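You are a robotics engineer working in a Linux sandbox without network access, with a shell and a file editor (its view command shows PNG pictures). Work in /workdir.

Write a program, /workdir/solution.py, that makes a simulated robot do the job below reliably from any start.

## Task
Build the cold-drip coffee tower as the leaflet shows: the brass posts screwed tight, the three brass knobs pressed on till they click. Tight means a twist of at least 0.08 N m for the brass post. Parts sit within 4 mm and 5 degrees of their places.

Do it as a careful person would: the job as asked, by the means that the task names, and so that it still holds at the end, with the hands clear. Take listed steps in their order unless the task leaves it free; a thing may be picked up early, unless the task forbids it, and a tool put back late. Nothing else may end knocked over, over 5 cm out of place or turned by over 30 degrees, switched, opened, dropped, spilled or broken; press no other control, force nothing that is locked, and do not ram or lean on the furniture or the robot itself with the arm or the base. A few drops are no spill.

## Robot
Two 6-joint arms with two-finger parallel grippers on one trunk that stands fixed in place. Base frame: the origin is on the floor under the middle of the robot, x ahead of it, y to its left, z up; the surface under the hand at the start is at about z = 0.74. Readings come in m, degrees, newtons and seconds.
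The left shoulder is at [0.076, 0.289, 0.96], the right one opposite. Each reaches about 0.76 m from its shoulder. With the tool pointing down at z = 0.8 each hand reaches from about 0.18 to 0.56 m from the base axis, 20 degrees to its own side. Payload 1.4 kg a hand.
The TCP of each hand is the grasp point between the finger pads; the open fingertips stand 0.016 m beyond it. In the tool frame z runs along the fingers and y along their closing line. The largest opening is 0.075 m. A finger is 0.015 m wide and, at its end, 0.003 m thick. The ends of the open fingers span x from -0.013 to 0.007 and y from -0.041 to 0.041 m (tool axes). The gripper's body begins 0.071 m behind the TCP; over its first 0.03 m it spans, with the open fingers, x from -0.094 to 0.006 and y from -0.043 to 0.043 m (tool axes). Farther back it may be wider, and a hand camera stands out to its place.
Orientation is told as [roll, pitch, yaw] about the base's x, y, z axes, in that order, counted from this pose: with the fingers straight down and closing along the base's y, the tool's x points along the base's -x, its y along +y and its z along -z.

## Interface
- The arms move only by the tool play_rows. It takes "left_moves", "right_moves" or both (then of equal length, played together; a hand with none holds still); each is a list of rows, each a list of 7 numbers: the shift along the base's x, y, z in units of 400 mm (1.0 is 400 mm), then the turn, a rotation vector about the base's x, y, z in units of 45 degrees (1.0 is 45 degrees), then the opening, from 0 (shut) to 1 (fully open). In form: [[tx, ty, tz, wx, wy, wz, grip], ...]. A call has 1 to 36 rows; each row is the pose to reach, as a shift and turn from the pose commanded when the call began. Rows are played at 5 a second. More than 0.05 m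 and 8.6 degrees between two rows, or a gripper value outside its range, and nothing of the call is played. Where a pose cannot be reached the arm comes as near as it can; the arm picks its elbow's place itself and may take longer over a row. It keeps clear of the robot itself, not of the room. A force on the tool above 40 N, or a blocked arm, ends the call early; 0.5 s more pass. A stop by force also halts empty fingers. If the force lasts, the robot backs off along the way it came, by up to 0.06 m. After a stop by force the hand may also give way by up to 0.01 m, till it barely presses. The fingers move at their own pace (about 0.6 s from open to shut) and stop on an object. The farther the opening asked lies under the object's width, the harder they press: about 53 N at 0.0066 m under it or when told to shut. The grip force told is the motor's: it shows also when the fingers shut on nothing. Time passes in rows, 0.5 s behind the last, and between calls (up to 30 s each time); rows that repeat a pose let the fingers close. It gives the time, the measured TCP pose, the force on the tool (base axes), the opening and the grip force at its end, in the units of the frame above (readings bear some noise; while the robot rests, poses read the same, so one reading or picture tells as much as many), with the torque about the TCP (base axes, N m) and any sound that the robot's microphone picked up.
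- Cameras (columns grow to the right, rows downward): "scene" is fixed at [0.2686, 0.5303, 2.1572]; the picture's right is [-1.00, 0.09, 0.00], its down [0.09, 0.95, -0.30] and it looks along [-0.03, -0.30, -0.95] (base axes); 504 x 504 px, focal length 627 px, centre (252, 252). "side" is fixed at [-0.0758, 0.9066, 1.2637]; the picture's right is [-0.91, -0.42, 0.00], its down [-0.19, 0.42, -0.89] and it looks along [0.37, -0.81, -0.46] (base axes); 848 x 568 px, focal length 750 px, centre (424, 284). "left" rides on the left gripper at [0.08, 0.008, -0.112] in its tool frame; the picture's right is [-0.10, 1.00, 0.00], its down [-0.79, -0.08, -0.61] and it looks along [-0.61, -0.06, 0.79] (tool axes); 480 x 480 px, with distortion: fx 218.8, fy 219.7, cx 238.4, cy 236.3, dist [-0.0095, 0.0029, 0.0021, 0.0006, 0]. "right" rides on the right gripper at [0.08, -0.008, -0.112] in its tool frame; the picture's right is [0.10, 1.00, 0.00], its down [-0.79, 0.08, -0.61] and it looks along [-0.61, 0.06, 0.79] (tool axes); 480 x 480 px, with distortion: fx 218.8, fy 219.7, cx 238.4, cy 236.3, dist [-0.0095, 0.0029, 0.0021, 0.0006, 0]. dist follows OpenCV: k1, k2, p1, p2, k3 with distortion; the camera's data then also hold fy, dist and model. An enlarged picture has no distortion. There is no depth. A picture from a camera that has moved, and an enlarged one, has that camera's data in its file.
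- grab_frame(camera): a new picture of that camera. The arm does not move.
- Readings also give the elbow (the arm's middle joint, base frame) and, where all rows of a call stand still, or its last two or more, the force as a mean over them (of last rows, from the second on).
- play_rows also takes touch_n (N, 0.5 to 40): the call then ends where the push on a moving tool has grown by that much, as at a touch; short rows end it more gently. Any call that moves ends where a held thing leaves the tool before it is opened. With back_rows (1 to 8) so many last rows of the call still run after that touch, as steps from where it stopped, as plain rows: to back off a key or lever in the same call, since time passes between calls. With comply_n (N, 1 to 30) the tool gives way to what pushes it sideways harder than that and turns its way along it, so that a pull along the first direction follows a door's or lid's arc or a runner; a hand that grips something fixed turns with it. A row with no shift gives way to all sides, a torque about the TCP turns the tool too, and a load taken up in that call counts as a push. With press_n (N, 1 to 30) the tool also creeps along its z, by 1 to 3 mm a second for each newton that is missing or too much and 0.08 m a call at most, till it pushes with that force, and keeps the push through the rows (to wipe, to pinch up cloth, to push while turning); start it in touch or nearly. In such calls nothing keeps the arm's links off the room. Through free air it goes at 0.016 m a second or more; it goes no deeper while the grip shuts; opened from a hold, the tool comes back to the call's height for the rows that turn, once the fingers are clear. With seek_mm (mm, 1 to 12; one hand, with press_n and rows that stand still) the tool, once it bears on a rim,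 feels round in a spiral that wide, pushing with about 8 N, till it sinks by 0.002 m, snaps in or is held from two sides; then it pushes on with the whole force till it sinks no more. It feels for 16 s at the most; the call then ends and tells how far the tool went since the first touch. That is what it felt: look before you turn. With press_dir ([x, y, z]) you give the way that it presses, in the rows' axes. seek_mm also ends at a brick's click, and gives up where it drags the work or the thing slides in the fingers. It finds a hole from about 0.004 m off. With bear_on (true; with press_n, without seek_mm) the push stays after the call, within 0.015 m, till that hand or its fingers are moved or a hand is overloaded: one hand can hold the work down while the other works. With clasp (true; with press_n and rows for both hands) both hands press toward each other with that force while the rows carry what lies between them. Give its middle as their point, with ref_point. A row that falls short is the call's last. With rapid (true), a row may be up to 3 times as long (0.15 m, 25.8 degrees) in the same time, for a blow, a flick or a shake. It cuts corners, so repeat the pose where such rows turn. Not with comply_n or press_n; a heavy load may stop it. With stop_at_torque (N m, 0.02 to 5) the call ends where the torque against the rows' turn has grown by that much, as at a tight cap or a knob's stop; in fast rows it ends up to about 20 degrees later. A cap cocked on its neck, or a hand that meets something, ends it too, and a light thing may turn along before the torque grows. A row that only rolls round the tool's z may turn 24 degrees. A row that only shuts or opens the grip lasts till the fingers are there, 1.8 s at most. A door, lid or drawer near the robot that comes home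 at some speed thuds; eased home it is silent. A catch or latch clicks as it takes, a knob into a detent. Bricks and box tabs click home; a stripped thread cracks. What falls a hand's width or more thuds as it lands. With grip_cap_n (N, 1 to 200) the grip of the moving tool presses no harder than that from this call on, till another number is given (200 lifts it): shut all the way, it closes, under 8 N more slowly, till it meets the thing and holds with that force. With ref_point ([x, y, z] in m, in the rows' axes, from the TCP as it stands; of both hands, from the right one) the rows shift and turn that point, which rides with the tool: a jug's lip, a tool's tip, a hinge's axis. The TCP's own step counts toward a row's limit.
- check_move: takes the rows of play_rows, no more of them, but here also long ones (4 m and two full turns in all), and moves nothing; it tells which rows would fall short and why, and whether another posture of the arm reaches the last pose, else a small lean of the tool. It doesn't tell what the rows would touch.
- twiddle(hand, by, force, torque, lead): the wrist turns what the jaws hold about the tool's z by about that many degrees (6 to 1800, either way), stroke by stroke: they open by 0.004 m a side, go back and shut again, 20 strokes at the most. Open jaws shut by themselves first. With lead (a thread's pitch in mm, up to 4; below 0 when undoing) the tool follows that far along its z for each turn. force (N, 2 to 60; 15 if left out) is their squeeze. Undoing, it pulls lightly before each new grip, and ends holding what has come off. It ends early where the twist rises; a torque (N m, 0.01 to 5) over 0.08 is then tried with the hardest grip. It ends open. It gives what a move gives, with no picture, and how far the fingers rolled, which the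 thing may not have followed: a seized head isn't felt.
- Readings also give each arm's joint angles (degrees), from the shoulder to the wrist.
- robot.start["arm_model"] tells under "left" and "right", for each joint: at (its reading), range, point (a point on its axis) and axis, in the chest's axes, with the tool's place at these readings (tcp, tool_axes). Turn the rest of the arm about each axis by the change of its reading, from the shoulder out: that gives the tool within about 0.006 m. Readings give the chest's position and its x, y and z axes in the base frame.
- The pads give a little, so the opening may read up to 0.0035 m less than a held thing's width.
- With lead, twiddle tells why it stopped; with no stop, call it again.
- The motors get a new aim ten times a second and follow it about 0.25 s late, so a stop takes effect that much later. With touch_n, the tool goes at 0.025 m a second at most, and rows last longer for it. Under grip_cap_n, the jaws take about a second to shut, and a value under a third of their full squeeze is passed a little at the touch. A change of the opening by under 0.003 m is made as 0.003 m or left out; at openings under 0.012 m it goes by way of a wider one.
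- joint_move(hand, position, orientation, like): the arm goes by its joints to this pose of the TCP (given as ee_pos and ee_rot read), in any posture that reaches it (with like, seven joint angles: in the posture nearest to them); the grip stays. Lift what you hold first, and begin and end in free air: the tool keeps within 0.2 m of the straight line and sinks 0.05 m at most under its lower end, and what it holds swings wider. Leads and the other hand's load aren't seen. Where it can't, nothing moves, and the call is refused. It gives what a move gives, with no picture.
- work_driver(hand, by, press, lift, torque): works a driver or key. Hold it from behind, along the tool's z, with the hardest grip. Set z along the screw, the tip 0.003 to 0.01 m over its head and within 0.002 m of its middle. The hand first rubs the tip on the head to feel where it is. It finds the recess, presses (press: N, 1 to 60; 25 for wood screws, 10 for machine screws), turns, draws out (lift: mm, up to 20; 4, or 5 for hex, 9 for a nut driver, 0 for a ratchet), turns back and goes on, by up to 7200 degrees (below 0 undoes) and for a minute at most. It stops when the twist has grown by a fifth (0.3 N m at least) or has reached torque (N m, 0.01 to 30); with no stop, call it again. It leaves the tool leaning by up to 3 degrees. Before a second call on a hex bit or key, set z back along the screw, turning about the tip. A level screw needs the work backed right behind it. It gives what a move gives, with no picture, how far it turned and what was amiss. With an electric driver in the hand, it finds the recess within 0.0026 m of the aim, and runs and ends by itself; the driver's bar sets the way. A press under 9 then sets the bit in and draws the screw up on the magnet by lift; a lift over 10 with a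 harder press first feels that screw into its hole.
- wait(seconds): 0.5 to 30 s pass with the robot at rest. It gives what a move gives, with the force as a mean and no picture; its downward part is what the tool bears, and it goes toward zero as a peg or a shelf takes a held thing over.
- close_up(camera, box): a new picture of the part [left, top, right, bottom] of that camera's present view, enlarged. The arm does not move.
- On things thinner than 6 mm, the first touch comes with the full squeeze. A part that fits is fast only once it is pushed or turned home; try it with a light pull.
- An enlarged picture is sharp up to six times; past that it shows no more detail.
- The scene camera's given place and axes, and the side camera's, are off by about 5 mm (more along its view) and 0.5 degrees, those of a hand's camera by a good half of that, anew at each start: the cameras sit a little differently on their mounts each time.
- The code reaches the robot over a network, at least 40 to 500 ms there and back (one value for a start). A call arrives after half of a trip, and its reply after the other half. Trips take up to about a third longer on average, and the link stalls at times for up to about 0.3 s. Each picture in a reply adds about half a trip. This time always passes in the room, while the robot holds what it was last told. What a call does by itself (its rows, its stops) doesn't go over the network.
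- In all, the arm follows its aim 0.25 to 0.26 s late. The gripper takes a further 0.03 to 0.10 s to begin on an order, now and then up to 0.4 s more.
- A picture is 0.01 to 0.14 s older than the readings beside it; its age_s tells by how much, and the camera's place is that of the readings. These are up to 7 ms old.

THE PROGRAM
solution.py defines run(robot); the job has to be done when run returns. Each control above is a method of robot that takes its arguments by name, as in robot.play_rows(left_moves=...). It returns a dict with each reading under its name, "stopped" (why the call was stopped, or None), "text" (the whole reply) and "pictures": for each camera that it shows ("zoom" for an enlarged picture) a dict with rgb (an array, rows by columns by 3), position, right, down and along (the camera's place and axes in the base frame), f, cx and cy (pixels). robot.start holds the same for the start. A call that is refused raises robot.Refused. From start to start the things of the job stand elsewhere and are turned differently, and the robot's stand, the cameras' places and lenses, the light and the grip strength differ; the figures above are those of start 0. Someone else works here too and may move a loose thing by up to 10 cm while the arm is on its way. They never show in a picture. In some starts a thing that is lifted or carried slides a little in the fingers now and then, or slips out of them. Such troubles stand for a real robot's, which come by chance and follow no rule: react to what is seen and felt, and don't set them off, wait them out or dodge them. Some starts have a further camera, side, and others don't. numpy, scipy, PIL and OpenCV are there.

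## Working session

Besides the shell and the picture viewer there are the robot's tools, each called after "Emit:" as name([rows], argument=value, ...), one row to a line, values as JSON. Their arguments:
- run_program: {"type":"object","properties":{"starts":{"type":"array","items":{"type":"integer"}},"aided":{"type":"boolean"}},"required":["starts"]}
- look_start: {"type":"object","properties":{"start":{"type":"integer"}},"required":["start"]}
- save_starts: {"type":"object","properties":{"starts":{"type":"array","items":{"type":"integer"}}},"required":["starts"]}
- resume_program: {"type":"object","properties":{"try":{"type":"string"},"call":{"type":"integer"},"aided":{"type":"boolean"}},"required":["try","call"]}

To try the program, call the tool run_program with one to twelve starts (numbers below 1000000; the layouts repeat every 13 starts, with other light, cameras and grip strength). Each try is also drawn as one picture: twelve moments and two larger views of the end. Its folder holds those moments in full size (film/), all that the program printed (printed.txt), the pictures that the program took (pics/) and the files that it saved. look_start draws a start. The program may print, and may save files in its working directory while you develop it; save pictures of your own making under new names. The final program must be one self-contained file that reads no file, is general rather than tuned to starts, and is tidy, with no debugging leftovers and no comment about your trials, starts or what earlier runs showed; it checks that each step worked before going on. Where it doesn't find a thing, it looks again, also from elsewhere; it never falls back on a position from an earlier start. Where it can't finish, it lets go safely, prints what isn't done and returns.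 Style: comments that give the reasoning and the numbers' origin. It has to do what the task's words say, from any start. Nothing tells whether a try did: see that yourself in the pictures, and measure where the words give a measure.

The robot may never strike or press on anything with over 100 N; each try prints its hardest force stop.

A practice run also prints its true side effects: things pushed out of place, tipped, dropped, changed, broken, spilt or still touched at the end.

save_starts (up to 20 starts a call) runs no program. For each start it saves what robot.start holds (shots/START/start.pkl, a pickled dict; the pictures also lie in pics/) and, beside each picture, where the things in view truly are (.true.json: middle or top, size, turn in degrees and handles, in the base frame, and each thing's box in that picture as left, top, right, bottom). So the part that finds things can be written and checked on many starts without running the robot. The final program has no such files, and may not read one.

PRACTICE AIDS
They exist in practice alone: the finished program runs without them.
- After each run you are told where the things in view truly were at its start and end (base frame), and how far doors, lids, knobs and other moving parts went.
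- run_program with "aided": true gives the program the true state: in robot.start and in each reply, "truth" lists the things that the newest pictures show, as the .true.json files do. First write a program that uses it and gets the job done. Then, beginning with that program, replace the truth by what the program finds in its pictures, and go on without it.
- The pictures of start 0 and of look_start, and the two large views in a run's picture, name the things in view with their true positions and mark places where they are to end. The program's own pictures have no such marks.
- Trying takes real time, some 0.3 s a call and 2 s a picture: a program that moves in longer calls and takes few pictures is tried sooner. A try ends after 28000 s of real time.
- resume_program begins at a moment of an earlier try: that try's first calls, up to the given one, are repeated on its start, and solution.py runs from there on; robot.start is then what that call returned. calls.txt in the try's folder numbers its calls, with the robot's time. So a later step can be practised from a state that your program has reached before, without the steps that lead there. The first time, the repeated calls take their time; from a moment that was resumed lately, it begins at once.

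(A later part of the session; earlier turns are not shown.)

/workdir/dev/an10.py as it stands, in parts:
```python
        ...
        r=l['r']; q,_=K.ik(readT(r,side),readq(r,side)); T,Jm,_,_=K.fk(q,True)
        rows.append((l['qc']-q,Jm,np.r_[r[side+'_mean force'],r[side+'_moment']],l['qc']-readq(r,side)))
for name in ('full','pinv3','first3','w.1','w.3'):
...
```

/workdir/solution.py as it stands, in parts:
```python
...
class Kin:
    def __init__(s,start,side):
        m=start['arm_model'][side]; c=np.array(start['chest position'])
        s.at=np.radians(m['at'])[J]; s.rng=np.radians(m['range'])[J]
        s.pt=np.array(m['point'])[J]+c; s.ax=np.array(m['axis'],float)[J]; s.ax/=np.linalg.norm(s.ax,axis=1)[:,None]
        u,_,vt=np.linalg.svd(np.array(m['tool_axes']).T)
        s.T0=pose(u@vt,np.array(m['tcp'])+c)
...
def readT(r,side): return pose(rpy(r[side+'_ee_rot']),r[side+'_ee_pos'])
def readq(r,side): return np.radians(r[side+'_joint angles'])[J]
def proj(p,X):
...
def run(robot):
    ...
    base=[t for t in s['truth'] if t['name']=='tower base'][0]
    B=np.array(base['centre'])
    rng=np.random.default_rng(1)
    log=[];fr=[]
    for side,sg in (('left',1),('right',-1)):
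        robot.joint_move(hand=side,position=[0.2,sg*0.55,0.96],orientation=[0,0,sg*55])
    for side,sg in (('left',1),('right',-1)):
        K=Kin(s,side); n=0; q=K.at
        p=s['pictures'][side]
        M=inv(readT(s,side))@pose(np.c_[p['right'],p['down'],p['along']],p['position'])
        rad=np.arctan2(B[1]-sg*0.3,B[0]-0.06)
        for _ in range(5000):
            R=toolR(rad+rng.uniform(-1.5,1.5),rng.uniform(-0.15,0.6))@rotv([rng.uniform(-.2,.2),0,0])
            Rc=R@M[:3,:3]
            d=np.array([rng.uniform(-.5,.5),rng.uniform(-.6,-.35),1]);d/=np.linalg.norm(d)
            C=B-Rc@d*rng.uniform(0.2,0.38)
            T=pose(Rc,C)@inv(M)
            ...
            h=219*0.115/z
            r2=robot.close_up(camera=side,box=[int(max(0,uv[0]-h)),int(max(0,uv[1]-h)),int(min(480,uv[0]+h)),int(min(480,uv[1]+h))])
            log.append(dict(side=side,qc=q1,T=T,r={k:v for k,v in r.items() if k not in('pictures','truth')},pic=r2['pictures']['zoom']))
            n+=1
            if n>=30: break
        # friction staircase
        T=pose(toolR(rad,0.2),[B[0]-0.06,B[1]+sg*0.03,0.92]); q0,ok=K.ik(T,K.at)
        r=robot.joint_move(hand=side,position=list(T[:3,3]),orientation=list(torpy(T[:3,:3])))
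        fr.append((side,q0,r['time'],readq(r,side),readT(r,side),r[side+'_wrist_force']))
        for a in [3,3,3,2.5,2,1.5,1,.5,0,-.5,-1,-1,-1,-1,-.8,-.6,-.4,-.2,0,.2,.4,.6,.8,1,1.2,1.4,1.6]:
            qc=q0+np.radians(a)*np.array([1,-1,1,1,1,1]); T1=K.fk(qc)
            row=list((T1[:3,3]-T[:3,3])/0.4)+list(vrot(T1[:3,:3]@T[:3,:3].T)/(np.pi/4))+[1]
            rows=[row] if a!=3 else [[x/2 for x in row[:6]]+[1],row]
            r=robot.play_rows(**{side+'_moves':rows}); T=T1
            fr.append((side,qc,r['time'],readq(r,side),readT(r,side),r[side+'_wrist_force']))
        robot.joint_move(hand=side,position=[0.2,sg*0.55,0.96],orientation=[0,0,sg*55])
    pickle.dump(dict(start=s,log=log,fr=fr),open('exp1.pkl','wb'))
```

```bash
cd /workdir
mkdir -p src; cd src; cat > a_geom.py <<'EOF'
import cv2
import numpy as np
from scipy.optimize import least_squares
from scipy.spatial import ConvexHull
from scipy.spatial.transform import Rotation

MM = 0.001
DEG = np.pi / 180
UP = np.array([0.0, 0.0, 1.0])
DOWN = np.diag([-1.0, 1.0, -1.0])  # tool axes at roll = pitch = yaw = 0
TABLE = 0.74  # given; the hands' calibration absorbs what is left over


class Trouble(Exception):
    """A step did not work out."""


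# --------------------------------------------------------------------- poses

def rot(vector):
    return cv2.Rodrigues(np.asarray(vector, float))[0]


def rotvec(matrix):
    return Rotation.from_matrix(matrix).as_rotvec()


def pose(position=(0, 0, 0), rotation=np.eye(3)):
    T = np.eye(4)
    T[:3, :3], T[:3, 3] = rotation, position
    return T


def upright(x, y, z, yaw=0.0):
    return pose((x, y, z), rot(yaw * UP))


def inv(T):
    return pose(-T[:3, :3].T @ T[:3, 3], T[:3, :3].T)


def apply(T, points):
    return np.asarray(points) @ T[:3, :3].T + T[:3, 3]


def nudge(d):
    """The pose for a shift d[:3] and a turn d[3:]."""
    return pose(d[:3], rot(d[3:]))


def offset(A, B):
    """Shift and turn from A to B in A's axes: B = A @ nudge(offset(A, B))."""
    D = inv(A) @ B
    return np.r_[D[:3, 3], rotvec(D[:3, :3])]


def raised(T, dz):
    return pose((0, 0, dz)) @ T


def yaw_of(T):
    return np.arctan2(T[1, 0] - T[0, 1], T[0, 0] + T[1, 1])


def lean_of(T):
    return np.arccos(np.clip(T[2, 2], -1, 1))


def levelled(T):
    return upright(*T[:3, 3], yaw_of(T))


def wrap(angle, period=2 * np.pi):
    return (angle + period / 2) % period - period / 2


def heading(yaw):
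    return np.array([np.cos(yaw), np.sin(yaw), 0.0])


def tool_pose(position, yaw, tilt):
    """Fingers pointing down and, by `tilt`, toward `yaw`; they close level."""
    return pose(position, rot(yaw * UP) @ rot((0, -tilt, 0)) @ DOWN)


def unit(v):
    return v / (np.linalg.norm(v, axis=-1, keepdims=True) + 1e-12)


def apart(A, B):
    """Level distance between two poses."""
    return np.linalg.norm(A[:2, 3] - B[:2, 3])

EOF
cat > b_shapes.py <<'EOF'

# -------------------------------------------------------------------- shapes
# All sizes are in mm and were measured on enlarged pictures of the kit.  A
# shape's origin is the middle of its underside.

CORNERS = 60 * MM * np.array([heading(a * DEG) for a in (0, 120, 240)])
BASE_TOP, BRASS_BODY, BLACK_BODY, SHELF = 18 * MM, 90 * MM, 72 * MM, 10 * MM
RACK_TOP = 14 * MM


def circle(r, z, count):
    """Points of a level circle and their tangents."""
    a = (np.arange(count) + 0.5) * 2 * np.pi / count
    c, s = np.cos(a), np.sin(a)
    return np.c_[r * c, r * s, np.full(count, z)], np.c_[-s, c, 0 * a]


def segment(a, b, count):
    t = (np.arange(count)[:, None] + 0.5) / count
    return a + (b - a) * t, np.tile(unit(b - a), (count, 1))


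def triangle(r):
    """Outline and outward normals of a plate whose corners have radius r."""
    points, normals = [], []
    for k in range(3):
        arc = np.array([heading((120 * k + a) * DEG) for a in np.linspace(-55, 55, 12)])
        side = np.tile(heading((120 * k + 60) * DEG), (30, 1))
        points += [CORNERS[k] + r * arc, segment(CORNERS[k], CORNERS[(k + 1) % 3], 30)[0] + r * side]
        normals += [arc, side]
    return np.vstack(points), np.vstack(normals)


def solid(points):
    """The bounding planes of a convex body."""
    return np.unique(ConvexHull(points).equations.round(7), axis=0)


class Shape:
    """The edges a thing shows in a picture and the solids that hide edges."""

    def __init__(self):
        self.lines, self.walls, self.plates, self.solids = [], [], [], []

    def rim(self, r, z, weight=1.0, at=(0, 0, 0)):
        points, tangents = circle(r * MM, z * MM, int(np.clip(3 * r, 16, 72)))
        self.lines.append((points + at, tangents, weight))
        return self

    def wall(self, r0, z0, r1, z1, weight=1.0, at=(0, 0, 0), opaque=True):
        """A cylinder or cone; its outline depends on where it is seen from."""
        r0, z0, r1, z1 = MM * np.array([r0, z0, r1, z1])
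        if weight:
            self.walls.append((np.array(at, float), r0, z0, r1, z1, weight))
        if opaque:
            self.solids.append(solid(np.vstack([circle(r0, z0, 16)[0], circle(r1, z1, 16)[0]]) + at))
        return self

    def plate(self, r, thickness, bevel, foot):
        """A triangular plate; `foot` weighs its lower edge, which a shadow may blur."""
        points, normals = triangle((r - bevel) * MM)
        low, high = bevel * MM, (thickness - bevel) * MM
        self.plates.append((points, normals, low, high, bevel * MM, foot))
        core = triangle((r - bevel / 2) * MM)[0][::3]
        self.solids.append(solid(np.vstack([core + low / 2 * UP, core + (high + low / 2) * UP])))
        return self

    def add(self, other, at):
        """Take in another shape, shifted to `at`."""
        self.lines += [(p + at, d, w) for p, d, w in other.lines]
        self.walls += [(w[0] + at, *w[1:]) for w in other.walls]
        self.plates += [(p[0] + at, *p[1:]) for p in other.plates]
        self.solids += [np.c_[s[:, :3], s[:, 3] - s[:, :3] @ at] for s in other.solids]
        return self

    def edges(self, eye):
        """Points, tangents and weights of all edges as seen from `eye`."""
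        found = [(p, d, np.full(len(p), w)) for p, d, w in self.lines]
        for at, r0, z0, r1, z1, weight in self.walls:
            e = eye - at
            cos = (r0 + (r1 - r0) / (z1 - z0) * (e[2] - z0)) / (np.hypot(e[0], e[1]) + 1e-9)
            for sign in (-1, 1) if abs(cos) < 0.98 else ():
                out = heading(np.arctan2(e[1], e[0]) + sign * np.arccos(cos))
                p, d = segment(at + r0 * out + z0 * UP, at + r1 * out + z1 * UP,
                               max(2, int((z1 - z0) / (2 * MM) + 0.25)))
                found.append((p, d, np.full(len(p), weight)))
        for points, normals, low, high, bevel, foot in self.plates:
            tangents = np.c_[-normals[:, 1], normals[:, 0], normals[:, 2]]
            for z, sign, weight in ((high, 1, 1.0), (low, -1, foot)):
                sight = eye - points - z * UP
                out, up = unit(np.c_[(sight * normals).sum(1), sight[:, 2]]).T
                grazing = normals * abs(up)[:, None] + sign * abs(out)[:, None] * UP
                keep = sign * out * up < 0
                found.append(((points + z * UP + bevel * grazing)[keep], tangents[keep],
                              np.full(keep.sum(), weight)))
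        return [np.concatenate(column) for column in zip(*found)]


def base_shape(studs=(0, 1, 2)):
    shape = Shape().plate(22, 18, 3, foot=0.05).rim(33.55, 22.4).rim(30, 22.4)
    for k in studs:
        shape.wall(2.95, 19, 2.95, 27, 2, at=CORNERS[k]).rim(2, 29, 0.3, at=CORNERS[k])
    return shape


def shelf_shape(hole):
    shape = Shape().plate(15, 10, 0.3, foot=0.3).rim(hole, 10)
    for corner in CORNERS:
        shape.rim(3.6, 10, at=corner)
    return shape


def post_shape(body, pin):
    return (Shape().wall(7.5, 0, 7.5, body).rim(7.5, 0).rim(7.5, body)
            .wall(3, body, 3, body + pin - 3).wall(3, body + pin - 3, 1.6, body + pin)
            .rim(1.6, body + pin, 0.3))


def knob_shape():
    return (Shape().rim(9, 0).wall(9, 0, 9, 13).wall(9, 13, 7.5, 17).wall(7.5, 17, 4, 19.5)
            .rim(7.5, 17, 0.5).rim(4, 19.5, 0.5))


def carafe_shape():
    shape = Shape().wall(29, 2, 29, 46, 0.7, opaque=False).rim(28.5, 0.5, 0.3)
    shape.wall(26.7, 50, 22, 61, 1.5).rim(26.7, 50).rim(22, 61).rim(22.8, 69, 0.5)
    return shape


def cup_shape():
    shape = Shape().wall(28, 16, 28, 48, opaque=False).rim(28, 48).rim(25.7, 48, 0.5)
    shape.wall(25.7, 19, 25.7, 35, 0.5).rim(25.7, 35).rim(28, 16, 0.5)
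    return shape.wall(22, 2, 22, 16, 0.5).rim(21, 0, 0.3)


def screen_shape():
    shape = Shape().wall(24, 0, 24, 1.5, 0).rim(24, 1.5).wall(4, 1.5, 4, 10, 0.5)
    return shape.wall(6.5, 10, 6.5, 20.5).rim(6.3, 20.8, 0.5).rim(6.5, 10, 0.5)


def tank_shape():
    shape = Shape().wall(29, 16, 29, 78, opaque=False).rim(29, 78).rim(26.8, 78, 0.5)
    return shape.rim(29, 16, 0.5).wall(17.5, 3, 17.5, 16, 0.5).rim(17.5, 3, 0.3)


def lid_shape():
    shape = Shape().wall(29, 6, 29, 11.5).rim(29, 6, 0.5).rim(28.7, 11.8).wall(24, 0, 25.8, 6, 0.3)
    return shape.rim(24, 0, 0.2).wall(6, 12, 6, 19, 0).wall(9, 19, 9, 29, 0.5).rim(8.7, 29.5, 0.5)


SHAPES = {"base": base_shape(), "brass post": post_shape(90, 22), "black post": post_shape(72, 18),
          "dark shelf": shelf_shape(22.5), "pale shelf": shelf_shape(18), "knob": knob_shape(),
          "carafe": carafe_shape(), "cup": cup_shape(), "screen": screen_shape(),
          "tank": tank_shape(), "lid": lid_shape()}

# A finger in tool axes, as its camera shows it: at each z, the x of the pad's
# far edge and the finger's thickness.  The near edge runs at x = 6.2.
FINGER = MM * np.array([(14.2, -5.75, 2.3), (6.2, -13.5, 4.0), (-6.8, -22.9, 6.0),
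                        (-18.8, -30.3, 9.8), (-30.8, -38.0, 15.1), (-62.0, -58.0, 31.0)])


def finger_shape(width):
    shape = Shape()
    z, far, thick = FINGER.T
    for side in (-1, 1):
        inner = np.c_[far, np.full(len(z), side * width / 2), z]
        outer = np.c_[np.full(len(z), 6.2 * MM), side * (width / 2 + thick), z]
        tip = np.array([(4.5 * MM, side * (width / 2 + y * MM), 17.2 * MM) for y in (0.5, 2.5)])
        for line in (inner, outer):
            shape.lines += [(*segment(a, b, 5), 1.0) for a, b in zip(line[:4], line[1:5])]
        shape.lines.append((*segment(*tip, 3), 3.0))
        across = np.array([0, 1, 0])
        shape.solids.append(solid(np.vstack([tip, inner, outer, inner + (outer - inner) * across,
                                             outer + (inner - outer) * across])))
    body = [(x, y, z) for x in (-0.094, 0.008) for y in (-0.07, 0.07) for z in (-0.2, -0.058)]
    shape.solids.append(solid(np.array(body)))
    return shape

EOF
cat > c_vision.py <<'EOF'

# -------------------------------------------------------------------- vision

def hidden(points, eye, solids, margin):
    """Which points lie behind one of the solids, grown by `margin`."""
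    covered = np.zeros(len(points), bool)
    for planes in solids:
        height = points @ planes[:, :3].T + planes[:, 3] - margin
        rate = (eye - points) @ planes[:, :3].T
        t = -height / np.where(abs(rate) < 1e-12, 1e-12, rate)
        covered |= np.where(rate < 0, t, 0).max(1) < np.where(rate >= 0, t, 1).min(1)
    return covered


class Fit:
    """A shape's pose in camera axes, how firmly the picture fixes it, and the
    share of its edges (0 to 1) that the picture bears out."""

    def __init__(self, T, information=np.zeros((6, 6)), score=0.0, count=0):
        self.T, self.information, self.score, self.count = T, information, score, count


class View:
    """A picture, with the means to lay a shape's edges over it."""

    def __init__(self, picture):
        self.rgb = picture["rgb"]
        self.smooth = cv2.GaussianBlur(self.rgb.astype(np.float32), (0, 0), 0.8)
        self.focal = np.array([picture["f"], picture.get("fy", picture["f"])])
        self.centre = np.array([picture["cx"], picture["cy"]]) - 0.5  # to array indices
        self.distortion = picture.get("dist")
        axes = np.c_[picture["right"], picture["down"], picture["along"]]
        self.told = pose(picture["position"], Rotation.from_matrix(axes).as_matrix())
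        self.pose = self.told
        self.cover = []  # (shape, its pose in camera axes) of what stands in the way

    def pixels(self, points):
        u = points[..., :2] / np.maximum(points[..., 2:], 1e-3)
        if self.distortion is not None:
            k1, k2, p1, p2 = self.distortion[:4]
            x, y = u[..., 0], u[..., 1]
            r2 = np.minimum(x * x + y * y, 4)
            u = u * (1 + k1 * r2 + k2 * r2 * r2)[..., None] + np.stack(
                [2 * p1 * x * y + p2 * (r2 + 2 * x * x), p1 * (r2 + 2 * y * y) + 2 * p2 * x * y], -1)
        return u * self.focal + self.centre

    def contains(self, u):
        return ((u > 3) & (u < np.array(self.rgb.shape[1::-1]) - 4)).all(-1)

    def colours(self, u):
        u = u.astype(np.float32)
        return cv2.remap(self.smooth, u[..., 0], u[..., 1], cv2.INTER_LINEAR,
                         borderMode=cv2.BORDER_REPLICATE)

    def uncovered(self, points, cover=()):
        """Which points (camera axes) are in the picture and in plain sight."""
        free = self.contains(self.pixels(points)) & (points[:, 2] > 0.02)
        for shape, T in [*self.cover, *cover]:
            free &= ~hidden(apply(inv(T), points), inv(T)[:3, 3], shape.solids, 0.8 * MM)
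        return free

    def edges(self, shape, T, cover=()):
        """The visible edge points, their weights, pixels and image normals."""
        eye = inv(T)[:3, 3]
        points, tangents, weights = shape.edges(eye)
        keep = self.uncovered(apply(T, points), cover) & ~hidden(points, eye, shape.solids, -0.3 * MM)
        points, tangents = points[keep], tangents[keep]
        u = self.pixels(apply(T, points))
        along = unit(self.pixels(apply(T, points + 1e-4 * tangents)) - u)
        return points, weights[keep], u, along[:, ::-1] * (-1, 1)

    def nearest_edges(self, u, normals, span):
        """Per point, the strongest near colour step along its normal: (pixels off, strength)."""
        reach = int(min(2 * span.max(), 40)) + 3
        steps = np.arange(-reach, reach + 1)
        line = u[:, None] + steps[None, :, None] * normals[:, None]
        along = (normals[:, ::-1] * (1, -1))[:, None]
        colour = sum(self.colours(line + k * along) for k in (-2, 0, 2)) / 3
        change = colour[:, 2:] - colour[:, :-2]
        grey = change.mean(-1, keepdims=True)
        # Hue counts double: shadows change only the brightness.
        size = np.sqrt(grey[..., 0] ** 2 + 4 * ((change - grey) ** 2).mean(-1))
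        before, here, after = size[:, :-2], size[:, 1:-1], size[:, 2:]
        contrast = here / (colour[:, 2:-2].mean(-1) + 40)
        strength = np.where((here >= before) & (here > after), contrast / (contrast + 0.08), 0)
        place = steps[2:-2] + np.clip(0.5 * (before - after) / np.minimum(before - 2 * here + after, -1e-6),
                                      -0.5, 0.5)
        best = np.arange(len(u)), (strength * np.exp(-0.5 * (place / span[:, None]) ** 2)).argmax(1)
        return place[best], strength[best]

    def refine(self, shape, T, leeway, cover=(), spans=(3, 2, 1, 0.6, 0.4), prior=None):
        """Draw the shape onto the picture's edges, searching `spans` mm round by
        round.  `leeway` tells how far (m, rad; own axes) it may be from `prior`."""
        prior = T if prior is None else prior
        stiffness = np.diag(np.asarray(leeway, float) ** -2)
        for span in spans:
            points, weights, u, normals = self.edges(shape, T, cover)
            if len(points) < 12:
                return Fit(T)
            scale = self.focal[0] * MM / apply(T, points)[:, 2]  # pixels per mm
            span = np.maximum(span * scale, 1.5)
            place, strength = self.nearest_edges(u, normals, span)
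            goal = u + normals * place[:, None]
            slope = np.stack([((self.pixels(apply(T @ nudge(d), points)) - u) * normals).sum(1)
                              for d in 1e-5 * np.eye(6)], 1) / 1e-5
            # An edge is good to 0.15 mm and 0.4 pixels; four neighbours count as one.
            trust = weights * strength ** 2 / (4 * ((0.15 * scale) ** 2 + 0.4 ** 2))
            for _ in range(4):
                error = ((goal - self.pixels(apply(T, points))) * normals).sum(1)
                w = trust / (1 + (2 * error / span) ** 2) ** 2
                information = slope.T @ (slope * w[:, None])
                T = T @ nudge(np.linalg.solve(information + stiffness,
                                              slope.T @ (w * error) - stiffness @ offset(prior, T)))
        support = strength * np.exp(-0.5 * (error / np.maximum(0.3 * scale, 1)) ** 2)
        return Fit(T, information, np.average(support, weights=weights), len(points))

    def sweep(self, shape, T, reach, cover=(), count=1):
        """Slide the shape's edges over the picture by up to `reach` m.  Gives,
        for the best matches, the turn of the camera that brings it there."""
        points, weights, u, normals = self.edges(shape, T, cover)
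        if len(points) < 12:
            return [np.eye(4)]
        middle = apply(T, points).mean(0)
        scale = self.focal[0] / middle[2]
        stride = max(1, int(0.6 * MM * scale))
        reach = int(reach * scale / stride + 1) * stride
        image = cv2.GaussianBlur(np.log(self.smooth + 30), (0, 0), 0.6 * stride)
        image = 2 * image - image.mean(-1, keepdims=True)
        dx, dy = (cv2.Sobel(image, -1, *order) * stride / 8 for order in ((1, 0), (0, 1)))
        sector = np.rint(np.arctan2(normals[:, 1], normals[:, 0]) * 8 / np.pi).astype(int) % 8
        votes = np.zeros((2 * reach // stride + 1,) * 2, np.float32)
        for k in np.unique(sector):
            c, s = float(np.cos(k * np.pi / 8)), float(np.sin(k * np.pi / 8))
            across = np.sqrt(((c * dx + s * dy) ** 2).mean(-1)) - np.sqrt(((c * dy - s * dx) ** 2).mean(-1))
            across = np.maximum(across, 0)
            across = np.pad(across / (across + 0.03), reach)
            for (x, y), w in zip(np.rint(u[sector == k]).astype(int), weights[sector == k]):
                votes += w * across[y:y + 2 * reach + 1:stride, x:x + 2 * reach + 1:stride]
        turns = []
        for _ in range(count):
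            y, x = np.unravel_index(votes.argmax(), votes.shape)
            cv2.circle(votes, (int(x), int(y)), max(2, int(2 * MM * scale / stride)), 0, -1)
            ray = middle / middle[2]
            moved = ray + np.r_[(np.array([x, y]) * stride - reach) / self.focal, 0]
            turns.append(pose(rotation=rot(np.cross(unit(ray), unit(moved)))))
        return turns

    def find(self, shape, T, reach, leeway, cover=(), count=3):
        """The best fit within about `reach` m, across the line of sight, of T."""
        fits = []
        for turn in self.sweep(shape, T, reach, cover, count):
            # Of all ways to get there, take the likeliest under the leeway.
            middle = self.edges(shape, T, cover)[0].mean(0) if turn[0, 0] < 1 else np.zeros(3)
            u = self.pixels(apply(T, middle))
            slope = np.stack([self.pixels(apply(T @ nudge(d), middle)) - u for d in 1e-5 * np.diag(leeway)], 1)
            step = np.linalg.pinv(slope / 1e-5) @ (self.pixels(apply(turn @ T, middle)) - u)
            fits.append(self.refine(shape, T @ nudge(step * leeway), leeway, cover, prior=T))
        return max(fits, key=lambda fit: fit.score)

EOF
cat > d_arm.py <<'EOF'

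# ---------------------------------------------------------------------- arms

JOINTS = [0, 1, 3, 4, 5, 6]  # the readings list a seventh joint that this arm lacks
FULL = 0.075  # widest opening
# Measured on the arm: how far friction makes each joint trail its command,
# its stiffness (N m per rad), how much it bends under load, and its play.
LAG = DEG * np.array([0.18, 0.7, 0.6, 0.4, 0.4, 0.38])
STIFFNESS = np.array([80.0, 80, 80, 10, 10, 10])
BENDING = DEG * np.array([0, 0.08, 0.08, 0.35, 0.35, 0])
PLAY = DEG * np.array([0.13, 0, 0, 0, 0.07, 0])
# Spread of the errors that change from start to start: shift of the whole arm,
# the joints' zeros, the camera's mount, and the bending of arm and wrist.
SPREAD = np.r_[[0.02] * 3, DEG * np.array([0.5, 1, 1, 3, 3, 3]), [3 * MM] * 3, [0.35 * DEG] * 3, 0.3, 0.5]


def cross(a, b):
    return a[..., [1, 2, 0]] * b[..., [2, 0, 1]] - a[..., [2, 0, 1]] * b[..., [1, 2, 0]]


class Arm:
    """One arm.  Poses are true ones: the readings corrected by a model of
    their errors, which the hand's camera calibrates."""

    def __init__(self, robot, side):
        self.robot, self.side = robot, side
        start = robot.start
        model = start["arm_model"][side]
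        chest = pose(start["chest position"], np.array(start["chest axes"]).T)
        self.zero = DEG * np.array(model["at"])[JOINTS]
        self.limits = DEG * np.array(model["range"])[JOINTS].T
        self.points = apply(chest, model["point"])[JOINTS]
        self.axes = unit(np.array(model["axis"])[JOINTS] @ chest[:3, :3].T)
        self.home = chest @ pose(model["tcp"], Rotation.from_matrix(np.array(model["tool_axes"]).T).as_matrix())
        self.lens = View(start["pictures"][side])
        self.told_mount = inv(self.home) @ self.lens.told
        self.errors = np.zeros(len(SPREAD))
        self.q, self.play = self.zero, np.zeros(6)
        self.command = None  # joint angles last asked for; None while unknown
        self.opening = FULL
        self.take(start)

    # Kinematics

    def chain(self, q):
        """Tool pose, joint axes and points on them for the angles q."""
        R, p = np.eye(3), np.zeros(3)
        axes, points = np.empty((6, 3)), np.empty((6, 3))
        for k in range(6):
            axes[k], points[k] = R @ self.axes[k], R @ self.points[k] + p
            R = R @ rot(self.axes[k] * (q[k] - self.zero[k]))
            p = points[k] - R @ self.points[k]
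        return pose(p, R) @ self.home, axes, points

    def jacobian(self, q):
        T, axes, points = self.chain(q)
        return T, np.c_[cross(axes, T[:3, 3] - points), axes].T

    def weight_torques(self, q):
        """Torque of the links' weight on each joint; masses of a typical 5 kg arm."""
        T, axes, p = self.chain(q)
        centres = np.array([p[0], (p[1] + p[2]) / 2, (p[2] + p[3]) / 2, (p[3] + p[4]) / 2, p[5],
                            apply(T, (-0.044, 0, -0.085))])
        weights = -9.81 * np.array([0, 1.3, 1.0, 0.45, 0.4, 0.7])[:, None] * UP
        return np.array([axes[k] @ cross(centres[k:] - p[k], weights[k:]).sum(0) for k in range(6)])

    def bias(self, torques, errors):
        """True less read joint angles."""
        return errors[3:9] + BENDING * torques * (1 + np.repeat(errors[15:], 3))

    def tool(self, q=None):
        """True tool pose, now or at the readings q."""
        q, play = (self.q, self.play) if q is None else (q, 0)
        return pose(self.errors[:3]) @ self.chain(q + play + self.bias(self.weight_torques(q), self.errors))[0]

    @property
    def mount(self):
        return self.told_mount @ nudge(self.errors[9:15])

    def angles(self, T, q, margin=0.0):
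        """Angles near q that put the uncorrected chain at T, or None."""
        last = np.inf
        for _ in range(30):
            here, jacobian = self.jacobian(q)
            error = np.r_[T[:3, 3] - here[:3, 3], cv2.Rodrigues(T[:3, :3] @ here[:3, :3].T)[0][:, 0]]
            size = abs(error).max()
            if size < 3e-5:
                return q
            if abs(last - size) < 1e-3 * size:
                break
            last = size
            step = np.linalg.solve(jacobian.T @ jacobian + 1e-5 * np.eye(6), jacobian.T @ error)
            q = np.clip(q + step * min(1, 0.5 / abs(step).max()), self.limits[0] + margin, self.limits[1] - margin)
        return None

    def solve(self, T, near=None, margin=1.5 * DEG):
        """The readings at which the tool truly is at T, or None."""
        q = self.q if near is None else near
        limits, goal = self.limits, pose(-self.errors[:3]) @ T
        for _ in range(2):
            bias = self.bias(self.weight_torques(q), self.errors)
            self.limits = limits + bias
            found = self.angles(goal, q + bias, margin)
            self.limits = limits
            if found is None:
                return None
            q, step = found - bias, abs(found - bias - q).max()
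            if step < 3 * DEG:
                break
        return q

    def bearing(self, T):
        """Direction from the shoulder to T."""
        return np.arctan2(T[1, 3] - self.points[0, 1], T[0, 3] - self.points[0, 0])

    # Motion

    def take(self, reply):
        """Keep a reply's readings."""
        def reading(name):
            return np.array(reply[f"{self.side}_{name}"], float)
        # Angles come in tenths of a degree; the position sharpens them.
        q = DEG * reading("joint angles")[JOINTS]
        T, jacobian = self.jacobian(q)
        J = jacobian[:3]
        q = q + J.T @ np.linalg.solve(J @ J.T + 0.01 * np.eye(3), reading("ee_pos") - T[:3, 3])
        self.play = np.clip(self.play - (q - self.q), -PLAY, PLAY)
        self.q, self.width, self.squeeze = q, float(reading("width")), float(reading("grip_force"))
        self.force = reading("mean force" if f"{self.side}_mean force" in reply else "wrist_force")
        self.moment, self.reply = reading("moment"), reply

    def jump(self, q):
        """Go to q by the robot's own joint move, which also makes the command known."""
        T = self.chain(q)[0]
        angles = Rotation.from_matrix(T[:3, :3] @ DOWN).as_euler("xyz", degrees=True)
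        self.take(self.robot.joint_move(hand=self.side, position=T[:3, 3].tolist(), orientation=angles.tolist(),
                                        like=np.insert(q / DEG, 2, 0).tolist()))
        self.command = q

    def send(self, commands, opening=None, **options):
        """Play joint commands, one a row; tells whether all were played."""
        if self.command is None:
            self.jump(self.q)
        self.opening = self.opening if opening is None else opening
        grip = float(np.clip(self.opening / FULL, 0, 1))
        limit = (2.8 if options.get("rapid") else 0.93) * np.array([0.05, 8.6 * DEG])
        path, last = [], self.command
        for q in np.clip(commands, self.limits[0] + 0.2 * DEG, self.limits[1] - 0.2 * DEG):
            d = offset(self.chain(last)[0], self.chain(q)[0])
            count = 1 + int(max(np.linalg.norm(d.reshape(2, 3), axis=1) / limit))
            path += list(np.linspace(last, q, count + 1)[1:])
            last = q
        for chunk in np.array_split(path, 1 + (len(path) - 1) // 36):
            origin = self.chain(self.command)[0]
            rows = [[*(T[:3, 3] - origin[:3, 3]) / 0.4, *rotvec(T[:3, :3] @ origin[:3, :3].T) / (45 * DEG), grip]
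                    for T in (self.chain(q)[0] for q in chunk)]
            reply = self.robot.play_rows(**{self.side + "_moves": np.array(rows).tolist()}, **options)
            self.take(reply)
            self.command = None if reply["stopped"] else chunk[-1]
            if reply["stopped"]:
                return False
        return True

    def trace(self, path, opening=None, push=np.zeros(6), **options):
        """Follow joint angles, leading each joint by its friction lag and by what
        it needs to give the wrench `push`."""
        if self.command is None:
            self.jump(self.q)
        lead, last, commands = np.clip(self.command - self.q, -LAG, LAG), self.q, []
        for q in path:
            moved = abs(q - last) > 0.08 * DEG
            lead = np.where(moved, np.sign(q - last) * LAG, lead)
            last = np.where(moved, q, last)
            commands.append(q + lead + self.jacobian(q)[1].T @ push / STIFFNESS)
        return self.send(commands, opening, **options)

    def line(self, goal, speed=0.15, start=None, near=None):
        """Joint angles, one a row, along a straight line to the true pose `goal`; or None."""
        start = self.tool() if start is None else start
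        d = offset(start, goal)
        count = 1 + int(max(np.linalg.norm(d[:3]) / (0.2 * speed), np.linalg.norm(d[3:]) / (7.5 * DEG)))
        path = [self.q if near is None else near]
        for t in np.arange(1, count + 1) / count:
            path.append(self.solve(start @ nudge(t * d), path[-1]))
            if path[-1] is None:
                return None
        return path[1:]

    def move(self, goal, speed=0.15, **options):
        path = self.line(goal, speed)
        if path is None:
            raise Trouble(f"the {self.side} hand cannot reach {goal[:3, 3].round(3)}")
        return self.trace([q - self.play for q in path], **options)

    def settle(self, goal, point=(0, 0, 0), tolerance=0.6 * MM, tries=6):
        """Bring `point` (tool axes) to where it is with the tool at `goal`.  The
        joints stick and slip by about a millimetre, so this may take a few goes."""
        target = apply(goal, point)
        extra = np.zeros(6)
        for k in range(tries + 1):
            error = (target - apply(self.tool(), point)) * (1, 1, 0.4)
            turn = np.linalg.norm(offset(self.tool(), goal)[3:])
            if k == tries or (np.linalg.norm(error) < tolerance * (1 + 0.1 * k) and turn < 1.0 * DEG):
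                return np.linalg.norm(error)
            q = self.solve(goal)
            if q is None:
                raise Trouble(f"the {self.side} hand cannot reach {goal[:3, 3].round(3)}")
            before, want = self.q, q - self.play - self.q
            want += np.sign(want) * PLAY + self.play
            needed = abs(want) > 0.1 * DEG
            extra = np.where(np.sign(extra) == np.sign(want), extra, 0)
            self.send([np.where(needed, self.q + want + np.sign(want) * LAG + extra, self.command)])
            stuck = needed & (abs(self.q - before) < 0.06 * DEG)
            extra = np.where(stuck, extra + np.sign(want) * 0.3 * LAG, 0)

    def grip(self, opening, **options):
        self.send([self.q if self.command is None else self.command], opening, **options)

    # Sight

    def look(self, points=None):
        """A picture, enlarged round the true world points if any are given."""
        box = None
        if points is not None:
            u = self.lens.pixels(apply(inv(self.tool() @ self.mount), points))
            size = np.array(self.lens.rgb.shape[1::-1])
            half = np.clip(np.ptp(u, axis=0).max() / 2, 40, size.min() / 2)  # sharp up to six times
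            middle = np.clip((u.min(0) + u.max(0)) / 2, half, size - half)
            box = np.r_[middle - half, middle + half].astype(int).tolist()
        if box is None:
            view = View(self.robot.grab_frame(camera=self.side)["pictures"][self.side])
        else:
            view = View(self.robot.close_up(camera=self.side, box=box)["pictures"]["zoom"])
        # The arm may have crept on since its last reading; the picture tells by how much.
        T, jacobian = self.jacobian(self.q)
        now = view.told @ inv(self.told_mount)
        crept = np.r_[now[:3, 3] - T[:3, 3], 0.2 * rotvec(now[:3, :3] @ T[:3, :3].T)]
        jacobian[3:] *= 0.2
        step = np.linalg.solve(jacobian.T @ jacobian + 1e-4 * np.eye(6), jacobian.T @ crept)
        self.q, self.play = self.q + step, np.clip(self.play - step, -PLAY, PLAY)
        view.pose = self.tool() @ self.mount
        view.cover = [(finger_shape(self.width), inv(self.mount))]
        return view

    def calibrate(self, sightings, fingers):
        """Fit the error model to sightings (q, play, fit, true pose of the thing)
        and to a fit of the fingers."""
        def whitening(fit, floor):
            spread = np.linalg.inv(fit.information + np.eye(6)) + np.diag(np.repeat(floor, 3) ** 2)
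            return np.linalg.inv(np.linalg.cholesky(spread))
        # The model leaves about 0.5 mm and 0.12 degrees unexplained.
        scales = [whitening(fit, (0.5 * MM, 0.12 * DEG)) for _, _, fit, _ in sightings]
        torques = [self.weight_torques(q) for q, _, _, _ in sightings]
        finger_scale = whitening(fingers, (0.3 * MM, 0.3 * DEG))

        def residuals(errors):
            mount = self.told_mount @ nudge(errors[9:15])
            rows = [finger_scale @ offset(fingers.T, inv(mount))]
            for (q, play, fit, thing), scale, torque in zip(sightings, scales, torques):
                camera = pose(errors[:3]) @ self.chain(q + play + self.bias(torque, errors))[0] @ mount
                rows.append(scale @ offset(fit.T, inv(camera) @ thing))
            rows = np.concatenate(rows)
            return np.r_[rows / (1 + rows ** 2 / 9) ** 0.25, errors / SPREAD]
        result = least_squares(residuals, self.errors, x_scale=SPREAD, max_nfev=30)
        self.errors = result.x
        return np.linalg.norm(result.fun[6:-len(SPREAD)].reshape(-1, 6), axis=1)

EOF
cd ../dev; cat > hook.py <<'EOF'

# ---- development hooks (not part of the final program)
import pickle, time, os, functools
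np.set_printoptions(precision=2,suppress=True,linewidth=220)
U6=np.array([1e3]*3+[1/DEG]*3)
_N=[0]
def overlay(view,items,k=1):
    im=cv2.resize(view.rgb[:,:,::-1],None,fx=k,fy=k,interpolation=cv2.INTER_CUBIC) if k!=1 else view.rgb[:,:,::-1].copy()
    for (shape,T,cover),col in zip(items,[(0,255,0),(255,0,255),(255,255,0),(0,0,255)]*9):
        P,W,u,n=view.edges(shape,T,cover)
        for p in u: cv2.circle(im,tuple(np.rint(((p+.5)*k-.5)*4).astype(int).tolist()),2,col,-1,cv2.LINE_AA,2)
    return im
def snap(view,items,name):
    _N[0]+=1; os.makedirs('dbg',exist_ok=True)
    im=overlay(view,items); cv2.putText(im,f'{_N[0]} {name}',(3,14),0,.45,(0,0,255),1)
    cv2.imwrite(f'dbg/{_N[0]:03d}.png',im)
EOF
cat > mont.py <<'EOF'
import sys,cv2,numpy as np
# mont.py cols size files...
cols,size=int(sys.argv[1]),int(sys.argv[2]); ims=[]
for f in sys.argv[3:]:
    im=cv2.imread(f); s=size/max(im.shape[:2]); im=cv2.resize(im,None,fx=s,fy=s,interpolation=cv2.INTER_AREA if s<1 else cv2.INTER_CUBIC)[:size,:size]
    ims.append(np.pad(im,((0,size-im.shape[0]),(0,size-im.shape[1]),(0,0))))
ims+=[ims[0]*0]*(-len(ims)%cols)
cv2.imwrite('/workdir/pics/a.png',np.vstack([np.hstack(ims[i:i+cols]) for i in range(0,len(ims),cols)]))
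EOF
cat > exp2.py <<'EOF'
NAMES={'tower base':'base','glass carafe':'carafe','grounds cup':'cup','drip screen':'screen','blue water tank':'tank','tank lid':'lid','brass knob':'knob'}
def truths(reply):
    out=[]
    for t in reply['truth']:
        n=NAMES.get(t['name'],t['name']); T=upright(*t['centre'][:2],t['foot_top_z'][0],(t['yaw']+90)*DEG)
        if n=='base' or 'shelf' in n: T=T@pose((-.015,0,0))
        out.append((n,T))
    return out
def ball(T,r,z=0): return apply(T,z*UP+r*np.vstack([np.eye(3),-np.eye(3)]))
def calib(arm,B,plan=((0,15,.27),(-50,5,.24),(50,5,.24),(25,32,.22),(-25,32,.30),(0,0,.2),(-65,20,.22),(65,20,.22))):
    sight=[];fingers=None
    for dy,tilt,dist in plan:
        for extra in (0,10,20):
            R=tool_pose((0,0,0),arm.bearing(B)+dy*DEG,(tilt+extra)*DEG)@arm.mount
            for d in np.arange(dist,.4,.02):
                T=pose(B[:3,3]-R[:3,:3]@unit(np.array([0,-.42,1]))*d,R[:3,:3])@inv(arm.mount)
                if T[2,3]>.905 and (T@arm.mount)[2,3]>.93: break
            q=arm.solve(T,margin=3*DEG)
            if q is not None and q[2]>15*DEG: break
        else: continue
        arm.trace(np.linspace(arm.q,q,4)[1:])
        if fingers is None:
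            v=arm.look(apply(arm.tool(),[(0,-.06,.02),(0,.06,-.03)])); v.cover=[]
            sh=finger_shape(arm.width); sh.solids=[]
            fingers=v.find(sh,inv(arm.mount),.008,np.array([3*MM]*3+[.2*DEG]*3))
            print('fingers',fingers.score,offset(inv(arm.mount),fingers.T)*U6); snap(v,[(sh,fingers.T,())],'fingers')
        n=len(sight); v=arm.look(ball(B,.13 if n<2 else .095,.015))
        lee=np.array([.015]*3+[3*DEG]*3)*(1 if n<3 else .3)
        f=v.find(SHAPES['base'],inv(v.pose)@B,.05 if n<3 else .015,lee)
        e=offset(B,v.pose@f.T)*U6
        if f.score>.5: sight.append((arm.q,arm.play,f,B)); res=arm.calibrate(sight,fingers)
        print(arm.side,'cal',round(f.score,2),e,res)
    print(arm.errors[:3]*1e3,arm.errors[3:9]/DEG,arm.errors[9:15]*U6,arm.errors[15:])
def park(arm):
    sg=1 if arm.side=='left' else -1
    q=arm.solve(tool_pose((.2,sg*.55,.96),sg*55*DEG,0))
    arm.jump(q) if arm.command is None else arm.trace(np.linspace(arm.q,q,4)[1:])
def locate(arm,name,T,reach=.012,r=.05,z=.01,shape=None,cover=()):
    v=arm.look(ball(T,r,z)); sh=shape or SHAPES[name]
    f=v.find(sh,inv(v.pose)@T,reach,np.array([reach,reach,2*MM,.25*DEG,.25*DEG,3*DEG if name=='base' or 'shelf' in name else 1e-4]))
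    snap(v,[(sh,f.T,())],name); W=v.pose@f.T
    print('locate',name,round(f.score,2),offset(T,W)*U6); return W,v,f
def run(robot):
    L,R=Arm(robot,'left'),Arm(robot,'right'); th=truths(robot.start); B=dict(th)['base']
    park(L);park(R)
    data=[]
    for arm in (L,R):
        calib(arm,B)
        rng=np.random.default_rng(0)
        for k in range(5):
            G=tool_pose(B[:3,3]+[-.07,.05*(1 if arm is L else -1),.17]+rng.uniform(-.015,.015,3),arm.bearing(B),15*DEG)
            arm.move(G); e0=offset(G,arm.tool())*U6; t0=arm.reply['time']
            e=arm.settle(G); print('settle',e0,'->',offset(G,arm.tool())*U6,round(arm.reply['time']-t0,1))
        for n,T in th:
            if (arm is L)!=('post' in n or 'shelf' in n) or n=='base': continue
            if 'post' in n and sum(d[0]==n for d in data)>=1: continue
            for dy,h in ((-30,.06),(30,.10)):
                for tilt in range(0,45,5):
                    z=max(T[2,3]+h+(.09 if 'post' in n else .03),.90 if arm is L else .86)
                    G=tool_pose((*T[:2,3],z),arm.bearing(T)+dy*DEG,tilt*DEG)@pose((.02,0,-.01)); q=arm.solve(G,margin=3*DEG)
                    if q is not None and q[2]>15*DEG: break
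                else: continue
                arm.trace(np.linspace(arm.q,q,4)[1:])
                W,v,f=locate(arm,n,T,r=.095 if 'shelf' in n else .075 if 'post' in n else .025 if n=='knob' else .055,z=.05 if 'post' in n else .01 if n in('knob','screen','lid') else .03)
                data.append((n,T,v.rgb,v.focal,v.centre,v.pose,f.T,arm.width,arm.mount))
        arm.move(raised(arm.tool(),.03)); park(arm)
    pickle.dump(data,open('parts.pkl','wb'))
EOF
cat > /workdir/mk.sh <<'EOF'
#!/bin/bash
cd /workdir; cat src/a_geom.py src/b_shapes.py src/c_vision.py src/d_arm.py dev/hook.py "$@" > solution.py; python3 -c "import solution"
EOF
chmod +x /workdir/mk.sh; /workdir/mk.sh dev/exp2.py
```

```text
(no output)
```

Emit:
run_program(starts=[15,6], aided=true)

```text
start 15: the program crashed; ended at 9 s after 5 calls; force stops 0; side effects: none; picture: runs/007_start15/film.png
truly, at the start (base frame, m): tower base middle [0.434, -0.037, 0.754], turned 67.0 degrees; black post middle [0.346, 0.254, 0.799], turned -115.0 degrees; black post middle [0.324, 0.207, 0.799], turned -115.0 degrees; black post middle [0.302, 0.16, 0.799], turned -115.0 degrees; dark shelf middle [0.549, 0.176, 0.745], turned 171.0 degrees; pale shelf middle [0.534, 0.347, 0.745], turned 148.0 degrees; glass carafe middle [0.34, -0.352, 0.774], turned 107.0 degrees; grounds cup middle [0.477, -0.201, 0.764], turned -159.0 degrees; drip screen middle [0.344, -0.197, 0.75], turned 87.0 degrees; blue water tank middle [0.574, -0.249, 0.779], turned -180.0 degrees; tank lid middle [0.512, -0.378, 0.755], turned 84.0 degrees; brass post middle [0.397, 0.23, 0.81], turned -115.0 degrees; brass knob middle [0.582, -0.065, 0.75], turned -3.0 degrees; brass post middle [0.375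, 0.183, 0.81], turned -115.0 degrees; brass knob middle [0.294, -0.086, 0.75], turned 71.0 degrees; brass post middle [0.352, 0.136, 0.81], turned -115.0 degrees
truly, at the end (base frame, m): tower base middle [0.434, -0.037, 0.754], turned 67.0 degrees; black post middle [0.346, 0.254, 0.799], turned -115.0 degrees; black post middle [0.324, 0.207, 0.799], turned -115.0 degrees; black post middle [0.302, 0.16, 0.799], turned -115.0 degrees; dark shelf middle [0.549, 0.176, 0.745], turned 171.0 degrees; pale shelf middle [0.534, 0.347, 0.745], turned 148.0 degrees; glass carafe middle [0.34, -0.352, 0.774], turned 107.0 degrees; grounds cup middle [0.477, -0.201, 0.764], turned -159.0 degrees; drip screen middle [0.344, -0.197, 0.75], turned 87.0 degrees; blue water tank middle [0.574, -0.249, 0.779], turned -180.0 degrees; tank lid middle [0.512, -0.378, 0.755], turned 84.0 degrees; brass post middle [0.397, 0.23, 0.81], turned -115.0 degrees; brass knob middle [0.582, -0.065, 0.75], turned -3.0 degrees; brass post middle [0.375, 0.183, 0.81], turned -115.0 degrees; brass knob middle [0.294, -0.086, 0.75], turned 71.0 degrees; brass post middle [0.352, 0.136, 0.81], turned -115.0 degrees
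fingers 0.74081541509221 [-2.19  1.33  0.03 -0.03  0.03  0.01]
Traceback (most recent call last):
  File "solution.py", line 761, in run
    calib(arm,B)
    ~~~~~^^^^^^^
  File "solution.py", line 745, in calib
    print(arm.side,'cal',round(f.score,2),e,res)
                                            ^^^
UnboundLocalError: cannot access local variable 'res' where it is not associated with a value

start 6: the program ran to its end; ended at 175 s after 126 calls; force stops 0; side effects: none; picture: runs/007_start6/film.png
truly, at the start (base frame, m): tower base middle [0.375, -0.078, 0.754], turned 131.0 degrees; black post middle [0.267, 0.24, 0.799], turned -89.0 degrees; black post middle [0.268, 0.188, 0.799], turned -89.0 degrees; black post middle [0.27, 0.136, 0.799], turned -89.0 degrees; dark shelf middle [0.429, 0.194, 0.745], turned -84.0 degrees; pale shelf middle [0.479, 0.362, 0.745], turned 4.0 degrees; glass carafe middle [0.553, -0.186, 0.774], turned -82.0 degrees; grounds cup middle [0.519, -0.29, 0.764], turned 40.0 degrees; drip screen middle [0.526, -0.008, 0.75], turned -154.0 degrees; blue water tank middle [0.457, -0.414, 0.779], turned -23.0 degrees; tank lid middle [0.325, -0.329, 0.755], turned -68.0 degrees; brass post middle [0.323, 0.241, 0.81], turned -89.0 degrees; brass knob middle [0.403, 0.071, 0.75], turned -85.0 degrees; brass post middle [0.324, 0.189, 0.81], turned -89.0 degrees; brass knob middle [0.435, -0.305, 0.75], turned -13.0 degrees; brass post middle [0.326, 0.137, 0.81], turned -89.0 degrees
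truly, at the end (base frame, m): tower base middle [0.375, -0.078, 0.754], turned 131.0 degrees; black post middle [0.267, 0.24, 0.799], turned -89.0 degrees; black post middle [0.268, 0.188, 0.799], turned -89.0 degrees; black post middle [0.27, 0.136, 0.799], turned -89.0 degrees; dark shelf middle [0.429, 0.194, 0.745], turned -84.0 degrees; pale shelf middle [0.479, 0.362, 0.745], turned 4.0 degrees; glass carafe middle [0.553, -0.186, 0.774], turned -82.0 degrees; grounds cup middle [0.519, -0.29, 0.764], turned 40.0 degrees; drip screen middle [0.526, -0.008, 0.75], turned -154.0 degrees; blue water tank middle [0.457, -0.414, 0.779], turned -23.0 degrees; tank lid middle [0.325, -0.329, 0.755], turned -68.0 degrees; brass post middle [0.323, 0.241, 0.81], turned -89.0 degrees; brass knob middle [0.403, 0.071, 0.75], turned -85.0 degrees; brass post middle [0.324, 0.189, 0.81], turned -89.0 degrees; brass knob middle [0.435, -0.305, 0.75], turned -13.0 degrees; brass post middle [0.326, 0.137, 0.81], turned -89.0 degrees
ocate black post 0.74 [ 0.27  1.57 -2.07  0.1  -0.03 -0.  ]
locate black post 0.72 [-0.34  2.17 -2.36  0.19  0.01 -0.  ]
locate dark shelf 0.57 [-0.35  1.49 -2.52  0.09 -0.   -0.54]
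locate dark shelf 0.6 [-0.81  2.14 -2.01  0.05  0.08 -0.39]
locate pale shelf 0.74 [ 1.77  1.02 -2.75  0.21 -0.17 -0.32]
locate pale shelf 0.76 [ 2.07  1.58 -2.82  0.14 -0.25 -0.16]
locate brass post 0.68 [ 0.7   1.72 -1.81  0.15 -0.09 -0.  ]
locate brass post 0.6 [-1.04  2.71 -1.69  0.26  0.04 -0.  ]
fingers 0.8052875419466016 [ 0.93 -2.53 -2.13 -0.05 -0.03  0.05]
right cal 0.81 [ 5.95 -3.02 -3.72 -1.08 -0.87  2.51] [0.07]
right cal 0.79 [ 0.39 -0.81 -1.38 -0.09  0.05  0.14] [0.76 0.68]
right cal 0.8 [ 0.48 -1.79 -0.26 -0.23 -0.02  0.18] [1.84 0.56 1.34]
right cal 0.79 [ 0.48  0.45 -0.06  0.21 -0.22 -0.15] [1.65 0.69 1.8  0.85]
right cal 0.77 [-0.76 -0.61  1.44 -0.34  0.16 -0.06] [1.87 0.78 2.06 1.09 1.73]
right cal 0.75 [ 0.45 -0.65  0.02 -0.41  0.02  0.21] [2.06 0.62 1.88 1.33 1.8  1.94]
right cal 0.79 [-0.68 -0.55  1.31 -0.25  0.02  0.03] [2.16 0.94 2.12 1.27 1.52 1.95 2.17]
right cal 0.81 [-0.5  -0.91 -0.12 -0.24  0.17  0.07] [2.31 0.88 1.61 1.6  1.77 1.87 2.4  1.48]
[0.63 3.46 1.53] [-0.13 -0.84  0.65 -0.42  1.51  2.2 ] [ 2.55 -0.58  2.08 -0.05 -0.03 -0.07] [-0.19 -0.03]
settle [ 0.35 -1.57  0.69  0.21 -0.17  0.21] -> [ 0.56 -0.19  0.64  0.05  0.22  0.02] 1.8
settle [ 0.65  0.12 -0.93 -0.1  -0.01  0.35] -> [ 0.24  0.55 -0.05 -0.03 -0.02 -0.13] 1.8
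settle [ 1.55  0.41 -0.88  0.11  0.21 -0.13] -> [ 0.61  0.33  0.76  0.11  0.3  -0.1 ] 1.8
settle [ 1.78  0.67 -0.72  0.04  0.14 -0.11] -> [ 0.69  0.11  0.25 -0.02 -0.07  0.04] 3.8
settle [-0.51  0.39 -0.42 -0.08 -0.12 -0.14] -> [-0.51  0.39 -0.42 -0.08 -0.12 -0.14] 0.0
locate carafe 0.45 [-2.22 -0.83  2.56 -0.03 -0.1   0.  ]
locate carafe 0.46 [-0.61 -1.32 -0.4   0.02  0.   -0.  ]
locate cup 0.53 [ 0.02  2.65 -0.67  0.05  0.23 -0.  ]
locate cup 0.59 [ 0.01  2.34 -1.24 -0.12  0.09 -0.  ]
locate screen 0.68 [ 3.33  2.31 -3.54 -0.08 -0.01 -0.  ]
locate screen 0.68 [-0.42  1.45 -2.63 -0.    0.02  0.  ]
locate tank 0.49 [-2.57  2.5  -0.91 -0.04  0.23 -0.  ]
locate tank 0.59 [-3.11  1.82 -0.93 -0.29  0.4  -0.  ]
locate lid 0.57 [-2.76  0.92 -0.1   0.01  0.02 -0.  ]
locate lid 0.59 [-2.    0.82 -1.7  -0.03  0.08  0.  ]
locate knob 0.54 [ 2.18 -0.06 -0.03  0.    0.01 -0.  ]
locate knob 0.52 [ 1.67  2.43 -0.05 -0.    0.    0.  ]
locate knob 0.48 [-1.24  1.98 -0.52  0.    0.01 -0.  ]
locate knob 0.57 [-1.2   1.94 -0.2  -0.    0.   -0.  ]
```

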